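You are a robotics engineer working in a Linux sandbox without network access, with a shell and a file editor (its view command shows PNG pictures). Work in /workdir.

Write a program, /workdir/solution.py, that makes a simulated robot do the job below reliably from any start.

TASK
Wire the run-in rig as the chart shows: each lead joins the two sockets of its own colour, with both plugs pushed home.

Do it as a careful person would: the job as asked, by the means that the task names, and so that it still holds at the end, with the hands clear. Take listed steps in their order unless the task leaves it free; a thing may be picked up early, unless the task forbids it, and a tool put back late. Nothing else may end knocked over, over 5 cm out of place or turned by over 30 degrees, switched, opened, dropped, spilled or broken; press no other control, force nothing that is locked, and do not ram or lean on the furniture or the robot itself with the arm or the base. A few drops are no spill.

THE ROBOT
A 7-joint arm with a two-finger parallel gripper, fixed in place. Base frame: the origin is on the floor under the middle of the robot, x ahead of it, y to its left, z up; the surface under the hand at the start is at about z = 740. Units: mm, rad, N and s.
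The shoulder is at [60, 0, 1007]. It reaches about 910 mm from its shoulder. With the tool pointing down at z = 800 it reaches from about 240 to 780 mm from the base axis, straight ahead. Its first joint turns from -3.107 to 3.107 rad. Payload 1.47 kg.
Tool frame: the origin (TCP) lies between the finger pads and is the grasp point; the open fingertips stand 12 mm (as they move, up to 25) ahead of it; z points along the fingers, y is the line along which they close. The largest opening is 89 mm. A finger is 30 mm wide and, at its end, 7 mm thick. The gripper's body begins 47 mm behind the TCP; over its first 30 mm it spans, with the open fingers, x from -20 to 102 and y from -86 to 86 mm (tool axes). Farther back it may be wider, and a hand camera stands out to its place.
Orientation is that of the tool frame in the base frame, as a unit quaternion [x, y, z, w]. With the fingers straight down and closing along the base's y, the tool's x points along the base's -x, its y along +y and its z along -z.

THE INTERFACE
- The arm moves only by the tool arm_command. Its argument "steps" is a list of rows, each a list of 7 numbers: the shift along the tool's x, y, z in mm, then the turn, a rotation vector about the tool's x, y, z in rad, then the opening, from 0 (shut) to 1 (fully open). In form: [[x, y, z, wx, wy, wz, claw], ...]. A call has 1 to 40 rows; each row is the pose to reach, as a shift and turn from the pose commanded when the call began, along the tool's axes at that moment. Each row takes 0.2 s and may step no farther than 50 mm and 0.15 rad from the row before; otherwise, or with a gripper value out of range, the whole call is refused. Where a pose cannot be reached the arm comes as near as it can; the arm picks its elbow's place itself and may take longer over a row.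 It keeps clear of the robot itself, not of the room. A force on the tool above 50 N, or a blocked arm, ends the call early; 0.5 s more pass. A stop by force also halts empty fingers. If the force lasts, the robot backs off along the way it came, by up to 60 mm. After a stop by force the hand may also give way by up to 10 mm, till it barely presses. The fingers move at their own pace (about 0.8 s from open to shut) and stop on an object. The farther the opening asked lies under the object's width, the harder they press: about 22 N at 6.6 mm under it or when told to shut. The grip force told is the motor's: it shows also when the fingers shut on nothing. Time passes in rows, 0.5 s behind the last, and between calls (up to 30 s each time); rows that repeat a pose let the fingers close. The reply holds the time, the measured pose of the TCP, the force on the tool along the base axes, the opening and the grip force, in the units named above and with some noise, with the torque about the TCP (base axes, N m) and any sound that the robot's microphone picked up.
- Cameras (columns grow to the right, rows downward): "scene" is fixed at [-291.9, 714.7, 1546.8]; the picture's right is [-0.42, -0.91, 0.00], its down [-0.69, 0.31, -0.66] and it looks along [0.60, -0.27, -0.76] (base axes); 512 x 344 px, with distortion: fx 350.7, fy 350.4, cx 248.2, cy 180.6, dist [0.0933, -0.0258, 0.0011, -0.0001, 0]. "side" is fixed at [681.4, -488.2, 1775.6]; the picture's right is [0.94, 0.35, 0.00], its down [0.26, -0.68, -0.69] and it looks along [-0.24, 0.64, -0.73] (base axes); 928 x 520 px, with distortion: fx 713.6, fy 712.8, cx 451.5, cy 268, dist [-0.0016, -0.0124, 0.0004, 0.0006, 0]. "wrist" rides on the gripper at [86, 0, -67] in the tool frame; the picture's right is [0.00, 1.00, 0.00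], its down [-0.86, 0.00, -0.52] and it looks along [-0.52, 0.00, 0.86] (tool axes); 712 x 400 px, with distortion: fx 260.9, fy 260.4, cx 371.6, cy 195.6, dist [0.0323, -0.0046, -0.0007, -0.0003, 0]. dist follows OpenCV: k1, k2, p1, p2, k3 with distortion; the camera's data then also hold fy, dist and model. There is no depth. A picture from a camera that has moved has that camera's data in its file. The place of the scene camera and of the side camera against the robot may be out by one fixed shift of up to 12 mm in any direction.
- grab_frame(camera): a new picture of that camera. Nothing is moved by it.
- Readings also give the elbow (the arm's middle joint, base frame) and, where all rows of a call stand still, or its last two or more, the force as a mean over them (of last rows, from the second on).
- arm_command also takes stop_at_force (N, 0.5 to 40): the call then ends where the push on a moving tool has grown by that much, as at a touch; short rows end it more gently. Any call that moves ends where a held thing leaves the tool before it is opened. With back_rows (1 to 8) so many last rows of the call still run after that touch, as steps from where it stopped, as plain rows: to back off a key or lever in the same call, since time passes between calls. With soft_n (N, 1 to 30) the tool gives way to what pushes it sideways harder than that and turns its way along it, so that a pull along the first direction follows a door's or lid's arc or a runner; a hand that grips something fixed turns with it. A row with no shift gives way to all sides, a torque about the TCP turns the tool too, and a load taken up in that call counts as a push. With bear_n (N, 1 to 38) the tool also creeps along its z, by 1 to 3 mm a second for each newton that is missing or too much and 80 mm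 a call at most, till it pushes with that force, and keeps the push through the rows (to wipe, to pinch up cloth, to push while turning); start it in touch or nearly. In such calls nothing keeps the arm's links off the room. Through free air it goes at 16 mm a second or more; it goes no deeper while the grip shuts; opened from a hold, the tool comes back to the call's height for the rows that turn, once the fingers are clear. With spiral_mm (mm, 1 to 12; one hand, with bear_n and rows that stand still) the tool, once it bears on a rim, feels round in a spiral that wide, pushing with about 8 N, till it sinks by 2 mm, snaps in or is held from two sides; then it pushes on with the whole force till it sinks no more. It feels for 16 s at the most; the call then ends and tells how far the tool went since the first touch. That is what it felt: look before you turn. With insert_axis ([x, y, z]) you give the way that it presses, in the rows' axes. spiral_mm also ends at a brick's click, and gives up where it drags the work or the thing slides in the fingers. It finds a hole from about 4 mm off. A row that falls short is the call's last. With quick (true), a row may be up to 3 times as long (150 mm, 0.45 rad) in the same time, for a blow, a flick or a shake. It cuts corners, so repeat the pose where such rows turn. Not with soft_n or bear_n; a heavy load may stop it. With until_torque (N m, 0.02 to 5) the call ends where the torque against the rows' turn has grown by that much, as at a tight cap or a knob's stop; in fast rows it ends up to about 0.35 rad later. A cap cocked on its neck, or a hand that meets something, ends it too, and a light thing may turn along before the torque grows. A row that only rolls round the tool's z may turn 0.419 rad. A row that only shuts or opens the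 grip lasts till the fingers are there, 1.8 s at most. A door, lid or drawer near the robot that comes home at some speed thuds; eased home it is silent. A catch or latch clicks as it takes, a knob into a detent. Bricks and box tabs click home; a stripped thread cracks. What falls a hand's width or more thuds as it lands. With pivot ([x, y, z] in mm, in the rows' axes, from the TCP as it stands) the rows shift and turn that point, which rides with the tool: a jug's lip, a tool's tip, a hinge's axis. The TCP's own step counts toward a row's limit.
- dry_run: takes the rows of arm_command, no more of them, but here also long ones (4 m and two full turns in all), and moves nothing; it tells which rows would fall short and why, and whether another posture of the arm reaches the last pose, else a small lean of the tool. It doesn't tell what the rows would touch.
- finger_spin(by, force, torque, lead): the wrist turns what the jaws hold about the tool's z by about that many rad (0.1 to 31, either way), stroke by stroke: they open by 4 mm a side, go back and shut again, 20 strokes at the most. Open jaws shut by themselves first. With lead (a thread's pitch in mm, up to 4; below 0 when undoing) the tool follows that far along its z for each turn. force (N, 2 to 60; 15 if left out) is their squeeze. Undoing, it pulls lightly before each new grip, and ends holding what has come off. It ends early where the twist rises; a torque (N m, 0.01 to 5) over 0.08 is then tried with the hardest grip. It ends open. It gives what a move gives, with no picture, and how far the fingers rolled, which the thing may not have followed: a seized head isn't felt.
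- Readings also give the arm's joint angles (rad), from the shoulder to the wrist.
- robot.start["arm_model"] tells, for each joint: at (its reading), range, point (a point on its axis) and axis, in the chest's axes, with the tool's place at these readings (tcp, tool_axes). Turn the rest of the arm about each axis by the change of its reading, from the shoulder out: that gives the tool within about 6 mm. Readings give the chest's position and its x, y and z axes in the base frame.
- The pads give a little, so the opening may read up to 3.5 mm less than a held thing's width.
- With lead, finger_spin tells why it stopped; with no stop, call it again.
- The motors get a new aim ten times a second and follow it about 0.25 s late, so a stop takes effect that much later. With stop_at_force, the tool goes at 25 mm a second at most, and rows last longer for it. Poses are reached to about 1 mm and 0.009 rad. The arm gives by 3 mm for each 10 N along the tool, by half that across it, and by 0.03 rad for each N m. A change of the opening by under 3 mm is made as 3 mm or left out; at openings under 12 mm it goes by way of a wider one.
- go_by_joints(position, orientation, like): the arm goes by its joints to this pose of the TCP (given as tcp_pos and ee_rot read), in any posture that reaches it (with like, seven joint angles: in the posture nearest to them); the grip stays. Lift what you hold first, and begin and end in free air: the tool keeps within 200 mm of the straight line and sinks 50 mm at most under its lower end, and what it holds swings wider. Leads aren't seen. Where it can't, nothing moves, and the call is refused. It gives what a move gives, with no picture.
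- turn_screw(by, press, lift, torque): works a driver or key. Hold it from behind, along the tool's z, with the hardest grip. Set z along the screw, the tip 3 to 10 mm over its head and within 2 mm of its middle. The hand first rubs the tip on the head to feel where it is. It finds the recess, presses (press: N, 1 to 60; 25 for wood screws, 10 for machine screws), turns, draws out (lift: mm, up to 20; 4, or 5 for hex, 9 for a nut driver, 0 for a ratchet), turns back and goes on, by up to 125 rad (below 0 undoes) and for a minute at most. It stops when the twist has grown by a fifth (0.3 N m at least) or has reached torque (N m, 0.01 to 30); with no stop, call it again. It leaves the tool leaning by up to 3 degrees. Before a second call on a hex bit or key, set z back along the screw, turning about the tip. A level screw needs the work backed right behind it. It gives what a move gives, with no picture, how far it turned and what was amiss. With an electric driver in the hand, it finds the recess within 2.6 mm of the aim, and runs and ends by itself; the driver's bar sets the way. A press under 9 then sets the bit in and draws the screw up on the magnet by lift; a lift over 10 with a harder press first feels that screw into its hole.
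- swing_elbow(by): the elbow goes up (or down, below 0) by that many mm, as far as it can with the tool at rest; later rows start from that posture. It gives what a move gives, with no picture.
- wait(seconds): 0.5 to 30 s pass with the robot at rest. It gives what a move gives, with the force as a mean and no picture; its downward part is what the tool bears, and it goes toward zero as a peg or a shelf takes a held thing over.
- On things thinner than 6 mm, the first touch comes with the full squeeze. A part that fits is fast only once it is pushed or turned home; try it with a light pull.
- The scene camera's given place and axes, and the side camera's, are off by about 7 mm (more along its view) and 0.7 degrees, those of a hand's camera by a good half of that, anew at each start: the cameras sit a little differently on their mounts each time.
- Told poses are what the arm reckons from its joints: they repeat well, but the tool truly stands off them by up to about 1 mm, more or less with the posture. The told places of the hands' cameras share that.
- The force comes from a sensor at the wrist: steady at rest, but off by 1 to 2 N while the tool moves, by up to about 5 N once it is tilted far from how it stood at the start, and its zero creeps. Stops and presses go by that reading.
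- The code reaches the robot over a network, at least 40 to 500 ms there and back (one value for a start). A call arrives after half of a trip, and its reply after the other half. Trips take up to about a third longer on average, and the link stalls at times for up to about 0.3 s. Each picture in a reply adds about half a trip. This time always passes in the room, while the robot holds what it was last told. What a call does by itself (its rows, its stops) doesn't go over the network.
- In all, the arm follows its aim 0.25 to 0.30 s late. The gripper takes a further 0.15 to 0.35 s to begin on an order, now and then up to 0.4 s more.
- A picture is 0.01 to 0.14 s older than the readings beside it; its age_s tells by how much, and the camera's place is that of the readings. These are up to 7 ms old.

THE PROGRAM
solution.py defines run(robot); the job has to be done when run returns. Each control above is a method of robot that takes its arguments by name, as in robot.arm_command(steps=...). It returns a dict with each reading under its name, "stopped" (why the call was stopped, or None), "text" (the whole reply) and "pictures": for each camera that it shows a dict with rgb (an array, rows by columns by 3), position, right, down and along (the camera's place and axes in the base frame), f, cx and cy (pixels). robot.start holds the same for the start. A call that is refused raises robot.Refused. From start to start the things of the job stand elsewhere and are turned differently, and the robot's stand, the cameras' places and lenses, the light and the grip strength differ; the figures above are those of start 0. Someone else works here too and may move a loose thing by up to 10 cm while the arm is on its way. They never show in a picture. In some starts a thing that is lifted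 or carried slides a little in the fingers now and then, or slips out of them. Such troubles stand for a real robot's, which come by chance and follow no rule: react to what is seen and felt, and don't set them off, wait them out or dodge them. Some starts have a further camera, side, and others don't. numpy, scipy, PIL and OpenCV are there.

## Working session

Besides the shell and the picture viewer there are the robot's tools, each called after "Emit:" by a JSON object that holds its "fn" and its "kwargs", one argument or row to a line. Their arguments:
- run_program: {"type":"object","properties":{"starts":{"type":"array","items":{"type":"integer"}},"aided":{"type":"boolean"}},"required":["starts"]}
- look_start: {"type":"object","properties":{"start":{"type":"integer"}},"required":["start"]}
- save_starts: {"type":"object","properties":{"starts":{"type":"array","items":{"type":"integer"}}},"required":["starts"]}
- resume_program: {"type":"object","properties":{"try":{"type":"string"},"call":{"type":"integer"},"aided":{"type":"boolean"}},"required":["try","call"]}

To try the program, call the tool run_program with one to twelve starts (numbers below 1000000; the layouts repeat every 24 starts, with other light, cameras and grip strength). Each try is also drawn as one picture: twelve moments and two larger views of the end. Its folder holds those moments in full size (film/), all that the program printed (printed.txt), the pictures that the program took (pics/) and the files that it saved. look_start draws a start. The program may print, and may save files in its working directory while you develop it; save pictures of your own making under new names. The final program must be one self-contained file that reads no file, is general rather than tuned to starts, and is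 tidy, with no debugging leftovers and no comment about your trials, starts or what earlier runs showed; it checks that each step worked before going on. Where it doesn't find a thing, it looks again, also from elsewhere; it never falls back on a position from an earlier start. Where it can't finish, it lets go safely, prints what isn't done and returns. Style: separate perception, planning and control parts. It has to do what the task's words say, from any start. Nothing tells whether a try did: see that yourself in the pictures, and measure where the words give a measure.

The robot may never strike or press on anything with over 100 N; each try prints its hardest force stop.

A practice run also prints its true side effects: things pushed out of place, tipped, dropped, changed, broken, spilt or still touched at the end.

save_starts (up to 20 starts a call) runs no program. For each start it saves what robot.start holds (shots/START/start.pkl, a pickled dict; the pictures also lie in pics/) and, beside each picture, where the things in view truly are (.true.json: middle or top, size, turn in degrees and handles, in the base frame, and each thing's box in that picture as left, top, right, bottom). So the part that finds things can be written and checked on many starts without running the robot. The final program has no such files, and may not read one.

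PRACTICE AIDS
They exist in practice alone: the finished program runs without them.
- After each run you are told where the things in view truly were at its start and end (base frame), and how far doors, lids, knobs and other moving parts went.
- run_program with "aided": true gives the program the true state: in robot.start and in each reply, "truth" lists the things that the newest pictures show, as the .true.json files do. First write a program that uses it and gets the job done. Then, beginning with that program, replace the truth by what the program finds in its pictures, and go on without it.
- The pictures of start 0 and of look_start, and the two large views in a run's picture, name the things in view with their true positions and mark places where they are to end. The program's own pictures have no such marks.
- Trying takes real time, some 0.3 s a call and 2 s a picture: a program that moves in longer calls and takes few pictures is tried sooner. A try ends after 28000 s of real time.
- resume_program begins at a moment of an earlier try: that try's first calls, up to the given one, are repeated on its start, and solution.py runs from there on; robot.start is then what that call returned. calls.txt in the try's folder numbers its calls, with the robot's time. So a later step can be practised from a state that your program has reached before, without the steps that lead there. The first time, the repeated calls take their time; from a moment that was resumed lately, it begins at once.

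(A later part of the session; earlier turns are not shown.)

```bash
cd /workdir && ls && cat build.sh && wc -l parts/* && cat parts/p0_head.py
```

```text
__pycache__
an.py
base.py
build.sh
montage.py
parts
pics
rp.py
runs
shots
solution.py
start0
t_hand.py
t_lay.py
t_plan.py
t_see.py
t_see2.py
t_sock.py
tmp
#!/bin/sh
cd /workdir
if [ "$1" = dev ]; then cat parts/p0_head.py parts/p1_see.py parts/p2_plan.py parts/p3_do.py parts/p9_dev.py > solution.py
else cat parts/p0_head.py parts/p1_see.py parts/p2_plan.py parts/p3_do.py > solution.py; fi
python3 -m py_compile solution.py && wc -l solution.py
  147 parts/p0_head.py
  570 parts/p1_see.py
  266 parts/p2_plan.py
  369 parts/p3_do.py
   65 parts/p9_dev.py
 1417 total
"""Wires the run-in rig: every lead is plugged into the two sockets of its own colour.

Perception  finds the socket row, calibrates the hand camera on it and fits a plug model to pictures.
Planning    chooses the next plug, its socket, a free grip and a posture of the arm.
Control     picks, carries, lines up, pushes home and checks each plug.
Units are mm, rad and N; places are in the base frame unless a name says otherwise.
"""
import functools
import itertools

import cv2
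import numpy as np
from scipy import ndimage
from scipy.optimize import least_squares
from scipy.spatial.transform import Rotation

UP = np.array([0.0, 0.0, 1.0])
COLOURS = ("red", "black", "yellow", "green", "blue")
NOMINAL_BENCH_Z = 740.0

# The rig in its own frame: x into the socket face, y to the left, z up from the bench.
SOCKETS = (("red", 241), ("black", 204), ("red", 126), ("black", 89), ("yellow", -9),
           ("green", -46), ("blue", -83), ("yellow", -167), ("green", -204), ("blue", -241))
SOCKET_HEIGHT = 46.2
DISC_RADIUS = 10.5
RIG_BOXES = (((0, 72), (-266, 312), (0, 60)),
             ((69, 240), (-270, 314), (0, 128)),
             ((85, 240), (-262, -145), (0, 182)),
             ((220, 450), (-240, 240), (0, 270)))

# A plug in its own frame: x along the pin, from the middle of its length.
PIN_TIP, BODY_FRONT, BODY_REAR, BOOT_END = 30.0, 12.0, -18.0, -30.0
BODY_HALF, PIN_RADIUS, CORD_RADIUS = 6.5, 2.0, 2.2
PIN_LENGTH = PIN_TIP - BODY_FRONT
CORD_LENGTH = 290.0

MAX_OPENING = 88.8


# ======================================================================== geometry

def unit(v):
    return np.asarray(v, float) / np.linalg.norm(v)


def turn(rotvec):
    return cv2.Rodrigues(np.array(rotvec, float))[0]


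def rotvec_of(matrix):
    return Rotation.from_matrix(matrix).as_rotvec()


def level(heading):
    return np.array([np.cos(heading), np.sin(heading), 0.0])


def heading_of(v):
    return float(np.arctan2(v[1], v[0]))


def wrap(angle):
    return (angle + np.pi) % (2 * np.pi) - np.pi


def grid(*values):
    return np.array(list(itertools.product(*values)), float)


def corners(box):
    return grid(*box)


def box_distance(points, box):
    """Distance of points from an axis-parallel box; negative inside it."""
    low, high = np.array(box, float).T
    excess = np.maximum(low - points, points - high)
    return np.linalg.norm(np.maximum(excess, 0), axis=-1) + np.minimum(excess.max(-1), 0)


class Pose:
    """A frame: its origin p and its axes as the columns of R."""

    def __init__(self, p, R):
        self.p, self.R = np.array(p, float), np.array(R, float)

    @classmethod
    def lying(cls, p, heading):
        return cls(p, turn(heading * UP))

    @property
    def heading(self):
        return heading_of(self.R[:, 0])

    def __mul__(self, other):
        return Pose(self.p + self.R @ other.p, self.R @ other.R)

    def inverse(self):
        return Pose(-self.R.T @ self.p, self.R.T)

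    def to_base(self, points):
        return np.asarray(points, float) @ self.R.T + self.p

    def to_local(self, points):
        return (np.asarray(points, float) - self.p) @ self.R

    def shifted(self, shift):
        return Pose(self.p + shift, self.R)

    def at_height(self, z):
        return Pose([self.p[0], self.p[1], z], self.R)

    def nudged(self, step):
        """Moved by a shift and a rotation vector in its own axes."""
        return self * Pose(step[:3], turn(step[3:6]))

    def step_to(self, other):
        """The shift and rotation vector, in its own axes, that lead to another pose."""
        return np.r_[self.to_local(other.p), rotvec_of(self.R.T @ other.R)]

    def near(self, other, distance, angle):
        step = self.step_to(other)
        return np.linalg.norm(step[:3]) < distance and np.linalg.norm(step[3:]) < angle


def tool_pose(p, heading, lean=0.0, roll=0.0):
    """The hand pointing down with its camera looking along heading; lean tips the fingers that way."""
    forward = level(heading)
    axes = np.column_stack([-forward, np.cross(UP, forward), -UP])
    return Pose(p, axes @ turn([0, -lean, 0]) @ turn([roll, 0, 0]))


def finger_reach(opening):
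    """How far the fingertips stand ahead of the TCP."""
    return float(np.interp(opening, [0, 26, 44, 66, 89], [25.6, 25.4, 23.8, 19.5, 12.0]))


def hand_boxes(opening):
    """Boxes in the tool frame that enclose the hand, the two fingertips first."""
    half, tip = opening / 2, finger_reach(opening)
    steps = ((15.3, 7.5, 0, 21), (16, 12.5, 21, 39), (18, 22, 39, 50), (20, 36, 50, 75))
    fingers = [((-x, x), tuple(sorted((side * half, side * (half + y)))), (tip - far, tip - near))
               for x, y, near, far in steps for side in (-1, 1)]
    return fingers + [((-20, 34), (-58, 58), (-77, -50)), ((-65, 45), (-62, 62), (-220, -77)),
                      ((66, 102), (-18, 18), (-95, -47))]
```

```bash
cd /workdir && sed -n 1,420p parts/p1_see.py
```

```text
# ======================================================================== perception

def read(image, pixels):
    """Bilinear values of an image at an array of pixel positions."""
    u = np.clip(pixels[..., 0], 0, image.shape[1] - 1.001)
    v = np.clip(pixels[..., 1], 0, image.shape[0] - 1.001)
    i, j = v.astype(int), u.astype(int)
    a, b = v - i, u - j
    if image.ndim == 3:
        a, b = a[..., None], b[..., None]
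    upper = image[i, j] * (1 - b) + image[i, j + 1] * b
    lower = image[i + 1, j] * (1 - b) + image[i + 1, j + 1] * b
    return upper * (1 - a) + lower * a


def ramp(value, zero, one):
    return np.clip((value - zero) / (one - zero), 0, 1)


class View:
    """A picture of the hand camera, with the tool's pose and opening when it was taken."""

    def __init__(self, picture, tool, opening, mount):
        self.rgb = np.asarray(picture["rgb"], np.float32)
        self.shape = self.rgb.shape[:2]
        self.focal = np.array([picture["f"], picture.get("fy", picture["f"])], float)
        self.centre = np.array([picture["cx"], picture["cy"]], float)
        self.dist = np.array(picture.get("dist", np.zeros(5)), float)
        axes = np.array([picture["right"], picture["down"], picture["along"]], float).T
        self.told = Pose(picture["position"], Rotation.from_matrix(axes).as_matrix())
        self.tool, self.opening = tool, opening
        self.set_mount(mount)

    def set_mount(self, mount):
        """Corrects the told place of the camera by a shift and turn in its own axes."""
        self.camera = self.told.nudged(mount)

    def project(self, points):
        local = self.camera.to_local(points)
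        flat = np.clip(local[..., :2] / np.maximum(local[..., 2:], 1e-3), -2.2, 2.2)
        x, y = flat[..., 0], flat[..., 1]
        k1, k2, p1, p2, k3 = self.dist
        r2 = np.minimum(x * x + y * y, 4.0)
        gain = 1 + r2 * (k1 + r2 * (k2 + r2 * k3))
        u = x * gain + 2 * p1 * x * y + p2 * (r2 + 2 * x * x)
        v = y * gain + p1 * (r2 + 2 * y * y) + 2 * p2 * x * y
        return np.stack([u, v], -1) * self.focal + self.centre

    def on_plane(self, pixels, point, normal=UP):
        pixels = np.asarray(pixels, float)
        matrix = np.array([[self.focal[0], 0, self.centre[0]], [0, self.focal[1], self.centre[1]], [0, 0, 1]])
        flat = cv2.undistortPoints(pixels.reshape(-1, 1, 2), matrix, self.dist)[:, 0]
        rays = np.c_[flat, np.ones(len(flat))] @ self.camera.R.T
        reach = (np.asarray(point) - self.camera.p) @ normal / (rays @ normal + 1e-12)
        reach = np.where(reach > 0, np.minimum(reach, 1e4), 1e4)
        return (self.camera.p + rays * reach[:, None]).reshape(pixels.shape[:-1] + (3,))

    def pixel_size(self, points):
        return self.camera.to_local(points)[..., 2] / self.focal[0]

    def shows(self, points, margin=0.0):
        pixels = self.project(points)
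        limit = np.array(self.shape[::-1]) - 1 - margin
        return np.all((pixels >= margin) & (pixels <= limit), -1) & (self.pixel_size(points) > 0)

    def sample(self, points, image=None):
        return read(self.rgb if image is None else image, self.project(points))

    def cover(self, frame, boxes):
        """Mask of the pixels covered by boxes given in a frame."""
        mask = np.zeros(self.shape, np.uint8)
        for box in boxes:
            ends = corners(box)
            points = frame.to_base(np.concatenate([np.linspace(a, b, 9) for a, b in itertools.combinations(ends, 2)]))
            points = points[self.pixel_size(points) > 0.02]
            if len(points) > 2:
                hull = cv2.convexHull(np.round(self.project(points) * 8).astype(np.int32))
                cv2.fillConvexPoly(mask, hull, 1, shift=3)
        return mask > 0

    def segment(self, bench_colour):
        """Per pixel: how much it looks like each lead colour, and whether the hand hides it."""
        r, g, b = np.moveaxis((cv2.GaussianBlur(self.rgb, (0, 0), 0.5) + 4) / (bench_colour + 4), -1, 0)
        maps = {"red": ramp((r - g - np.maximum(g - b, 0)) / r, 0.10, 0.42),
                "green": ramp((g - r - np.maximum(b - g, 0)) / g, 0.10, 0.40),
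                "blue": ramp((b - np.maximum(r, g)) / b, 0.17, 0.40),
                "yellow": ramp((np.minimum(r, g) - b) / g, 0.12, 0.42)}
        coloured = ramp(np.max(list(maps.values()), 0), 0.1, 0.5)
        maps["black"] = ramp(1.5 * r - 0.5 * b, 0.60, 0.40) * (1 - coloured)
        self.maps, self.bench_colour = maps, bench_colour
        self.hidden = self.cover(self.tool, hand_boxes(self.opening)[:-1])


def bench_colour_in(view, rig=None):
    """The bench's colour in this light: in front of the rig or, lacking that, the commonest warm tone."""
    if rig is None:
        pixels = view.rgb[::3, ::3].reshape(-1, 3) + 1
        warmth = np.log(pixels[:, 0] / pixels[:, 2])
        warm = pixels[(warmth > 0.12) & (warmth < 0.6) & (pixels[:, 1] > 0.5 * np.percentile(pixels[:, 1], 95))]
        return np.median(warm if len(warm) > 200 else pixels, 0)
    ahead, left = np.meshgrid(np.arange(-200, -40, 5.0), np.arange(-300, 300, 5.0))
    points = rig.frame.to_base(np.stack([ahead, left, 0 * ahead], -1).reshape(-1, 3))
    return np.median(view.sample(points[view.shows(points)]), 0)


class Rig:
    """The rig's frame and the centres of its socket holes."""

    def __init__(self, holes):
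        self.holes = np.array(holes, float)
        offsets = np.array([offset for _, offset in SOCKETS], float)
        left, middle = np.polyfit(offsets, self.holes, 1)
        self.frame = Pose.lying(middle - SOCKET_HEIGHT * UP, heading_of(left) - np.pi / 2)
        self.heading, self.bench_z = self.frame.heading, self.frame.p[2]
        self.inward, self.left = self.frame.R[:, 0], self.frame.R[:, 1]

    def sockets_of(self, colour):
        return [k for k, (name, _) in enumerate(SOCKETS) if name == colour]

    def seat(self, socket):
        """The pose of a plug that is pushed home in a socket."""
        return Pose(self.holes[socket] - BODY_FRONT * self.inward, self.frame.R)

    def clearance(self, points):
        local = self.frame.to_local(points)
        return np.min([box_distance(local, box) for box in RIG_BOXES], 0)


def round_spots(view):
    """Colour and place, at socket height, of every small round patch of colour."""
    spots = []
    for colour in COLOURS:
        mask = ndimage.binary_fill_holes(view.maps[colour] > 0.5).astype(np.uint8)
        count, labels, stats, middles = cv2.connectedComponentsWithStats(mask)
        for k in range(1, count):
            area = stats[k, cv2.CC_STAT_AREA]
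            if not 10 < area < 1500:
                continue
            rows, columns = np.nonzero(labels == k)
            ellipse = 4 * np.pi * np.sqrt(max(np.linalg.det(np.cov(columns, rows)), 1e-3))
            place = view.on_plane(middles[k], (NOMINAL_BENCH_Z + SOCKET_HEIGHT) * UP)
            if area > 0.85 * ellipse and area * view.pixel_size(place) ** 2 < 700:
                spots.append((colour, place))
    return spots


def find_rig(view):
    """Matches the row of sockets to the round patches in a picture; None if it is not there."""
    spots = round_spots(view)
    if len(spots) < 4:
        return None
    places = np.array([place for _, place in spots])
    offsets = np.array([offset for _, offset in SOCKETS], float)
    alike = np.array([[colour == name for name, _ in SOCKETS] for colour, _ in spots])
    best, best_score = None, 3.2
    for (i, a), (j, b) in itertools.combinations(zip(*np.nonzero(alike)), 2):
        if i == j or abs(offsets[a] - offsets[b]) < 70:
            continue
        left = (places[i] - places[j]) / (offsets[a] - offsets[b])
        holes = places[i] + np.outer(offsets - offsets[a], left)
        if abs(np.linalg.norm(left) - 1) > 0.08 or np.cross(left, UP) @ (holes[4] - view.camera.p) < 20:
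            continue
        misses = np.where(alike, np.linalg.norm(places[:, None] - holes, axis=-1), np.inf).min(0)
        score = np.sum(ramp(misses, 12, 4))
        if score > best_score:
            best, best_score = holes, score
    return None if best is None else Rig(best)


def find_disc(view, colour, guess, rig, search):
    """The centre of a socket's disc near a guess, in the plane of the face; None if it is not seen whole."""
    ticks = np.arange(-search - 16, search + 16.1, 0.5)
    across, up = np.meshgrid(ticks, ticks)
    patch = view.sample(guess + across[..., None] * rig.left + up[..., None] * UP, view.maps[colour])
    radius = np.hypot(*np.meshgrid(np.arange(-16, 16.1, 0.5), np.arange(-16, 16.1, 0.5)))
    inner, outer = (radius > 4) & (radius < 9.5), (radius > 11.5) & (radius < 15)
    match = cv2.matchTemplate(patch.astype(np.float32), (inner / inner.sum() - outer / outer.sum()).astype(np.float32),
                              cv2.TM_CCORR)
    _, contrast, _, (column, row) = cv2.minMaxLoc(match)
    centre = guess + (column * 0.5 - search) * rig.left + (row * 0.5 - search) * UP
    if contrast < 0.35 or not view.shows(centre, 14 / view.pixel_size(centre)):
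        return None
    angles = np.linspace(0, 2 * np.pi, 48, endpoint=False)
    spokes = np.outer(np.cos(angles), rig.left) + np.outer(np.sin(angles), UP)
    circle = np.c_[np.cos(angles), np.sin(angles), np.ones_like(angles)]
    radii = np.arange(7, 14.1, 0.25)
    for _ in range(3):
        profile = view.sample(centre + spokes[:, None] * radii[:, None])
        disc, face = np.median(profile[:, :4], (0, 1)), np.median(profile[:, -4:], (0, 1))
        share = (profile - face) @ (disc - face) / max(np.sum((disc - face) ** 2), 1.0)
        edge = radii[0] - 0.125 + 0.25 * np.clip(share, 0, 1).sum(1)
        fit = least_squares(lambda x: circle @ x - edge, [0, 0, DISC_RADIUS], loss="cauchy", f_scale=0.3)
        centre = centre + fit.x[0] * rig.left + fit.x[1] * UP
    whole = np.mean(np.abs(fit.fun) < 0.7) > 0.85 and abs(fit.x[2] - DISC_RADIUS) < 1.0
    return centre if whole else None


def find_hole(view, guess, rig):
    """The centre of a socket's hole, as the point about which the middle of its disc is symmetric."""
    across, up = grid(np.arange(-4.5, 4.6, 0.5), np.arange(-4.5, 4.6, 0.5)).T
    offsets = (np.outer(across, rig.left) + np.outer(up, UP))[np.hypot(across, up) < 4.6]

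    def asymmetry(shift):
        centre = guess + shift[0] * rig.left + shift[1] * UP
        patch = view.sample(centre + offsets)
        return (patch - patch[::-1]).ravel() / (2 * np.sqrt(patch.size * patch.var(0).mean()) + 1e-6)

    starts = itertools.product(np.arange(-2.5, 2.6, 0.5), repeat=2)
    fit = least_squares(asymmetry, min(starts, key=lambda shift: np.sum(asymmetry(shift) ** 2)), max_nfev=15)
    if np.linalg.norm(fit.fun) > 0.45 or np.abs(fit.x).max() > 3:
        return None
    return guess + fit.x[0] * rig.left + fit.x[1] * UP


def calibrate(views, rig, mount, search):
    """Adjusts the camera's mount and the sockets' places to the discs in several views.

    Returns the rig, the mount, the number of discs used in each view and the remaining error in pixels.
    """
    seen = []
    for n, view in enumerate(views):
        view.set_mount(mount)
        for k, (colour, _) in enumerate(SOCKETS):
            centre = find_disc(view, colour, rig.holes[k], rig, search) if view.shows(rig.holes[k]) else None
            if centre is not None:
                seen.append((n, k, view.project(centre)))
    counts = [sum(n == m for m, _, _ in seen) for n in range(len(views))]
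    if len(seen) < 4:
        return rig, mount, counts, np.inf
    layout = np.array([[0, offset, SOCKET_HEIGHT] for _, offset in SOCKETS], float)
    which, sockets, pixels = (np.array(column) for column in zip(*seen))

    def holes_for(x):
        return Pose.lying(x[6:9], x[9]).to_base(layout + x[10:].reshape(-1, 3))

    def errors(x):
        for view in views:
            view.set_mount(x[:6])
        shown = np.array([view.project(holes_for(x)) for view in views])
        return np.r_[(shown[which, sockets] - pixels).ravel() / 0.3, x[:3] / 6, x[3:6] / 0.01,
                     (x[8] - NOMINAL_BENCH_Z) / 2, x[10:] / 0.4]

    start = np.r_[mount, rig.frame.p, rig.heading, np.zeros(layout.size)]
    scale = np.r_[np.ones(3), np.full(3, 0.004), np.ones(3), 0.004, np.ones(layout.size)]
    x = least_squares(errors, start, loss="soft_l1", f_scale=1.5, x_scale=scale).x
    error = 0.3 * np.median(np.abs(errors(x)[:pixels.size]))
    return Rig(holes_for(x)), x[:6], counts, error


def plug_parts():
    """Points whose hulls are a plug's body, its boot with the first bit of cord, and its pin."""
    def ring(x, radius):
        angles = np.linspace(0, 2 * np.pi, 12, endpoint=False)
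        return np.c_[np.full(12, x), radius * np.cos(angles), radius * np.sin(angles)]

    def block(inset):
        x, y, z = inset
        return corners(((BODY_REAR + x, BODY_FRONT - x), (y - BODY_HALF, BODY_HALF - y), (z - BODY_HALF, BODY_HALF - z)))

    body = np.concatenate([block(0.6 * (1 - np.eye(3)[k])) for k in range(3)])
    boot = np.concatenate([ring(BODY_REAR, 4.7), ring(BOOT_END, 3.1)])
    pin = np.concatenate([ring(BODY_FRONT, PIN_RADIUS), ring(PIN_TIP - 0.8, PIN_RADIUS), ring(PIN_TIP, 1.3)])
    cord = np.concatenate([ring(BOOT_END, CORD_RADIUS), ring(BOOT_END - 12, CORD_RADIUS)])
    return body, boot, cord, pin


PLUG_PARTS = plug_parts()


def outline_distances(view, pose, pixels):
    """Signed pixel distances from the outline of a plug's coloured part and of its pin."""
    distances = []
    for part in PLUG_PARTS:
        points = view.project(pose.to_base(part))
        hull = points[cv2.convexHull(points.astype(np.float32), returnPoints=False)[:, 0]]
        sides = np.roll(hull, -1, 0) - hull
        normals = np.c_[sides[:, 1], -sides[:, 0]] / (np.linalg.norm(sides, axis=1, keepdims=True) + 1e-9)
        distances.append((pixels @ normals.T - np.sum(normals * hull, 1)).max(-1))
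    return np.min(distances[:3], 0), distances[3]


def pixels_around(view, pose, margin):
    """The grid of pixels that holds a plug's outline and a margin; it may reach out of the picture."""
    points = view.project(pose.to_base(np.concatenate(PLUG_PARTS)))
    low, high = np.floor(points.min(0) - margin).astype(int), np.ceil(points.max(0) + margin).astype(int)
    return np.stack(np.meshgrid(np.arange(low[0], high[0] + 1), np.arange(low[1], high[1] + 1)), -1)


def evidence_at(view, colour, pixels, ignore):
    """At whole pixels: the share of the lead's colour, the share of brass, and how far the pixel counts."""
    rows, columns = np.clip(pixels[..., 1], 0, view.shape[0] - 1), np.clip(pixels[..., 0], 0, view.shape[1] - 1)
    others = [view.maps[name][rows, columns] for name in COLOURS if name not in (colour, "black", "yellow")]
    weight = (1 - ramp(np.max(others, 0), 0.2, 0.6)) * ~ignore[rows, columns]
    weight = weight * (rows == pixels[..., 1]) * (columns == pixels[..., 0])
    return view.maps[colour][rows, columns], view.maps["yellow"][rows, columns], weight


def behind_boot(view, pose, pixels):
    """Whether pixels lie farther back than the first bit of cord, where its course is unknown."""
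    end, middle = view.project(pose.to_base([[BOOT_END - 5, 0, 0], [0, 0, 0]]))
    return (pixels - end) @ (middle - end) < 0


def fit_plug(sights, colour, pose, spread, rounds=3):
    """Fits a plug's outline to (view, ignored pixels) pairs; spread is the doubt in its six freedoms.

    Returns the pose and a score from 0 to 1.
    """
    spread = np.asarray(spread, float)
    scale = np.array([1, 1, 1, 0.05, 0.03, 0.03, 0.3])
    x = np.zeros(7)
    for blur in np.linspace(1.4, 0.6, rounds):
        samples = []
        for view, ignore in sights:
            now = pose.nudged(x)
            pixels = pixels_around(view, now, 5).reshape(-1, 2)
            body, pin = outline_distances(view, now, pixels)
            own, brass, weight = evidence_at(view, colour, pixels, ignore)
            keep = (np.abs(np.minimum(body, pin)) < 3.5 * blur + 1) & (weight > 0) & ~behind_boot(view, now, pixels)
            if colour != "yellow":
                near_pin = pin < 3.5 * blur + 1
                own, weight = np.maximum(own, brass * near_pin), weight * np.where(near_pin, 1, 1 - brass)
            samples.append((view, pixels[keep], own[keep], weight[keep]))

        def errors(x):
            terms = []
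            for view, pixels, own, weight in samples:
                distance = np.minimum(*outline_distances(view, pose.nudged(x), pixels)) - x[6]
                terms.append((0.5 - 0.5 * np.tanh(distance / (1.4 * blur)) - own) * weight)
            return np.concatenate(terms + [0.6 * x[:6] / spread, [0.6 * x[6] / 0.4]])

        x = least_squares(errors, x, x_scale=scale, max_nfev=8, xtol=1e-3, ftol=1e-3).x
    pose = pose.nudged(x)
    return pose, min(plug_score(view, colour, pose, ignore) for view, ignore in sights)


def plug_score(view, colour, pose, ignore):
    """How well a plug at this pose explains the picture: filled outline, free rim, a brass pin that ends."""
    pixels = pixels_around(view, pose, 6).reshape(-1, 2)
    body, pin = outline_distances(view, pose, pixels)
    own, brass, weight = evidence_at(view, colour, pixels, ignore)
    weight = weight * ~behind_boot(view, pose, pixels)
    outside = np.minimum(body, pin)
    inside, rim, on_pin = body < -0.7, (outside > 1.0) & (outside < 4), (pin < -0.3) & (body > 1.0)
    if weight[inside].sum() < 0.45 * max(inside.sum(), 10):
        return 0.0

    def mean(values, where, otherwise):
        return (values[where] @ weight[where] + 2 * otherwise) / (weight[where].sum() + 2)

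    def seen_at(x, image):
        points = pose.to_base([[x, y, 0] for y in np.arange(-6, 6.1)])
        return np.max(view.sample(points, image) * (view.sample(points, ignore) < 0.1) * view.shows(points))

    filled = max(mean(own, inside, 0) - mean(own, rim, 0.3), 0)
    has_pin = ramp(mean(brass, on_pin, 0.25), 0.05, 0.45)
    runs_on = min(seen_at(PIN_TIP + gap, view.maps[colour]) for gap in (7, 12, 17))
    return float(filled * (0.5 + 0.5 * has_pin) * (1 - 0.3 * runs_on))


def match_plug(view, colour, poses, ignore, reach):
    """Of several trial poses, the one and the pixel shift (up to reach) that suit the picture best."""
    best = (-np.inf, None, None)
    for pose in poses:
        pixels = pixels_around(view, pose, 4)
        body, pin = outline_distances(view, pose, pixels)
        outside = np.minimum(body, pin)
        rim = (outside > 0.7) & (outside < 3.5) & ~behind_boot(view, pose, pixels)
        on_pin = (pin < 0) & (body > 0)
        low, high = pixels[0, 0] - reach, pixels[-1, -1] + reach
        area = np.stack(np.meshgrid(np.arange(low[0], high[0] + 1), np.arange(low[1], high[1] + 1)), -1)
        own, brass, weight = evidence_at(view, colour, area, ignore)
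        terms = (((own - 0.5) * weight, (body < 0) * 1.0 - rim), ((brass - 0.4) * weight, 2.0 * on_pin))
        match = sum(cv2.matchTemplate(image.astype(np.float32), mask.astype(np.float32), cv2.TM_CCORR)
                    for image, mask in terms) / np.sum((body < 0) | rim)
        _, score, _, corner = cv2.minMaxLoc(match)
        if score > best[0]:
            best = (score, pose, np.array(corner) - reach)
    return best[1], best[2]


class Plug:
    """A loose plug as last seen; its trust fades when it may have moved."""

    def __init__(self, colour, pose, score, view, ignore):
        self.colour, self.pose, self.trust, self.view, self.ignore = colour, pose, score, view, ignore
        self.pixel_size = float(np.linalg.norm(pose.p - view.camera.p) / view.focal[0])


LYING_SPREAD = (10, 10, 0.7, 0.08, 0.03, 0.5)


def beyond_bench_work(view, rig, seated):
    """Mask of the pixels where no loose plug can show: the hand, the rig and the plugs in their sockets."""
    mask = view.hidden | view.cover(rig.frame, [((x[0] + 1.5, x[1]), y, z) for x, y, z in RIG_BOXES])
    for socket in seated:
        mask |= view.cover(rig.seat(socket), [((BOOT_END, BODY_FRONT), (-9, 9), (-9, 9))])
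    return mask


def best_plug_at(view, colour, place, ignore, headings):
    """Pose and score of a plug that lies with its body near a place and points in one of these headings."""
    trials = [Pose.lying(place + 3 * level(heading), heading) for heading in headings]
    pose, shift = match_plug(view, colour, trials, ignore, int(16 / view.pixel_size(place)) + 1)
    pose = Pose(view.on_plane(view.project(pose.p) + shift, place), pose.R)
    return fit_plug([(view, ignore)], colour, pose, LYING_SPREAD)


def find_plugs(view, rig, colours, ignore):
    """The loose plugs of these colours that a view shows."""
    plugs, plane = [], (rig.bench_z + BODY_HALF) * UP
    for colour in colours:
        thickness = cv2.distanceTransform(((view.maps[colour] > 0.5) & ~ignore).astype(np.uint8), cv2.DIST_L2, 5)
        rows, columns = np.nonzero((thickness > 1.9) & (thickness >= ndimage.maximum_filter(thickness, 9)))
        if not len(rows):
            continue
        places = view.on_plane(np.c_[columns, rows], plane)
        local = rig.frame.to_local(places)
        size = view.pixel_size(places)
        half_width = (thickness[rows, columns] - 0.5) * size
```

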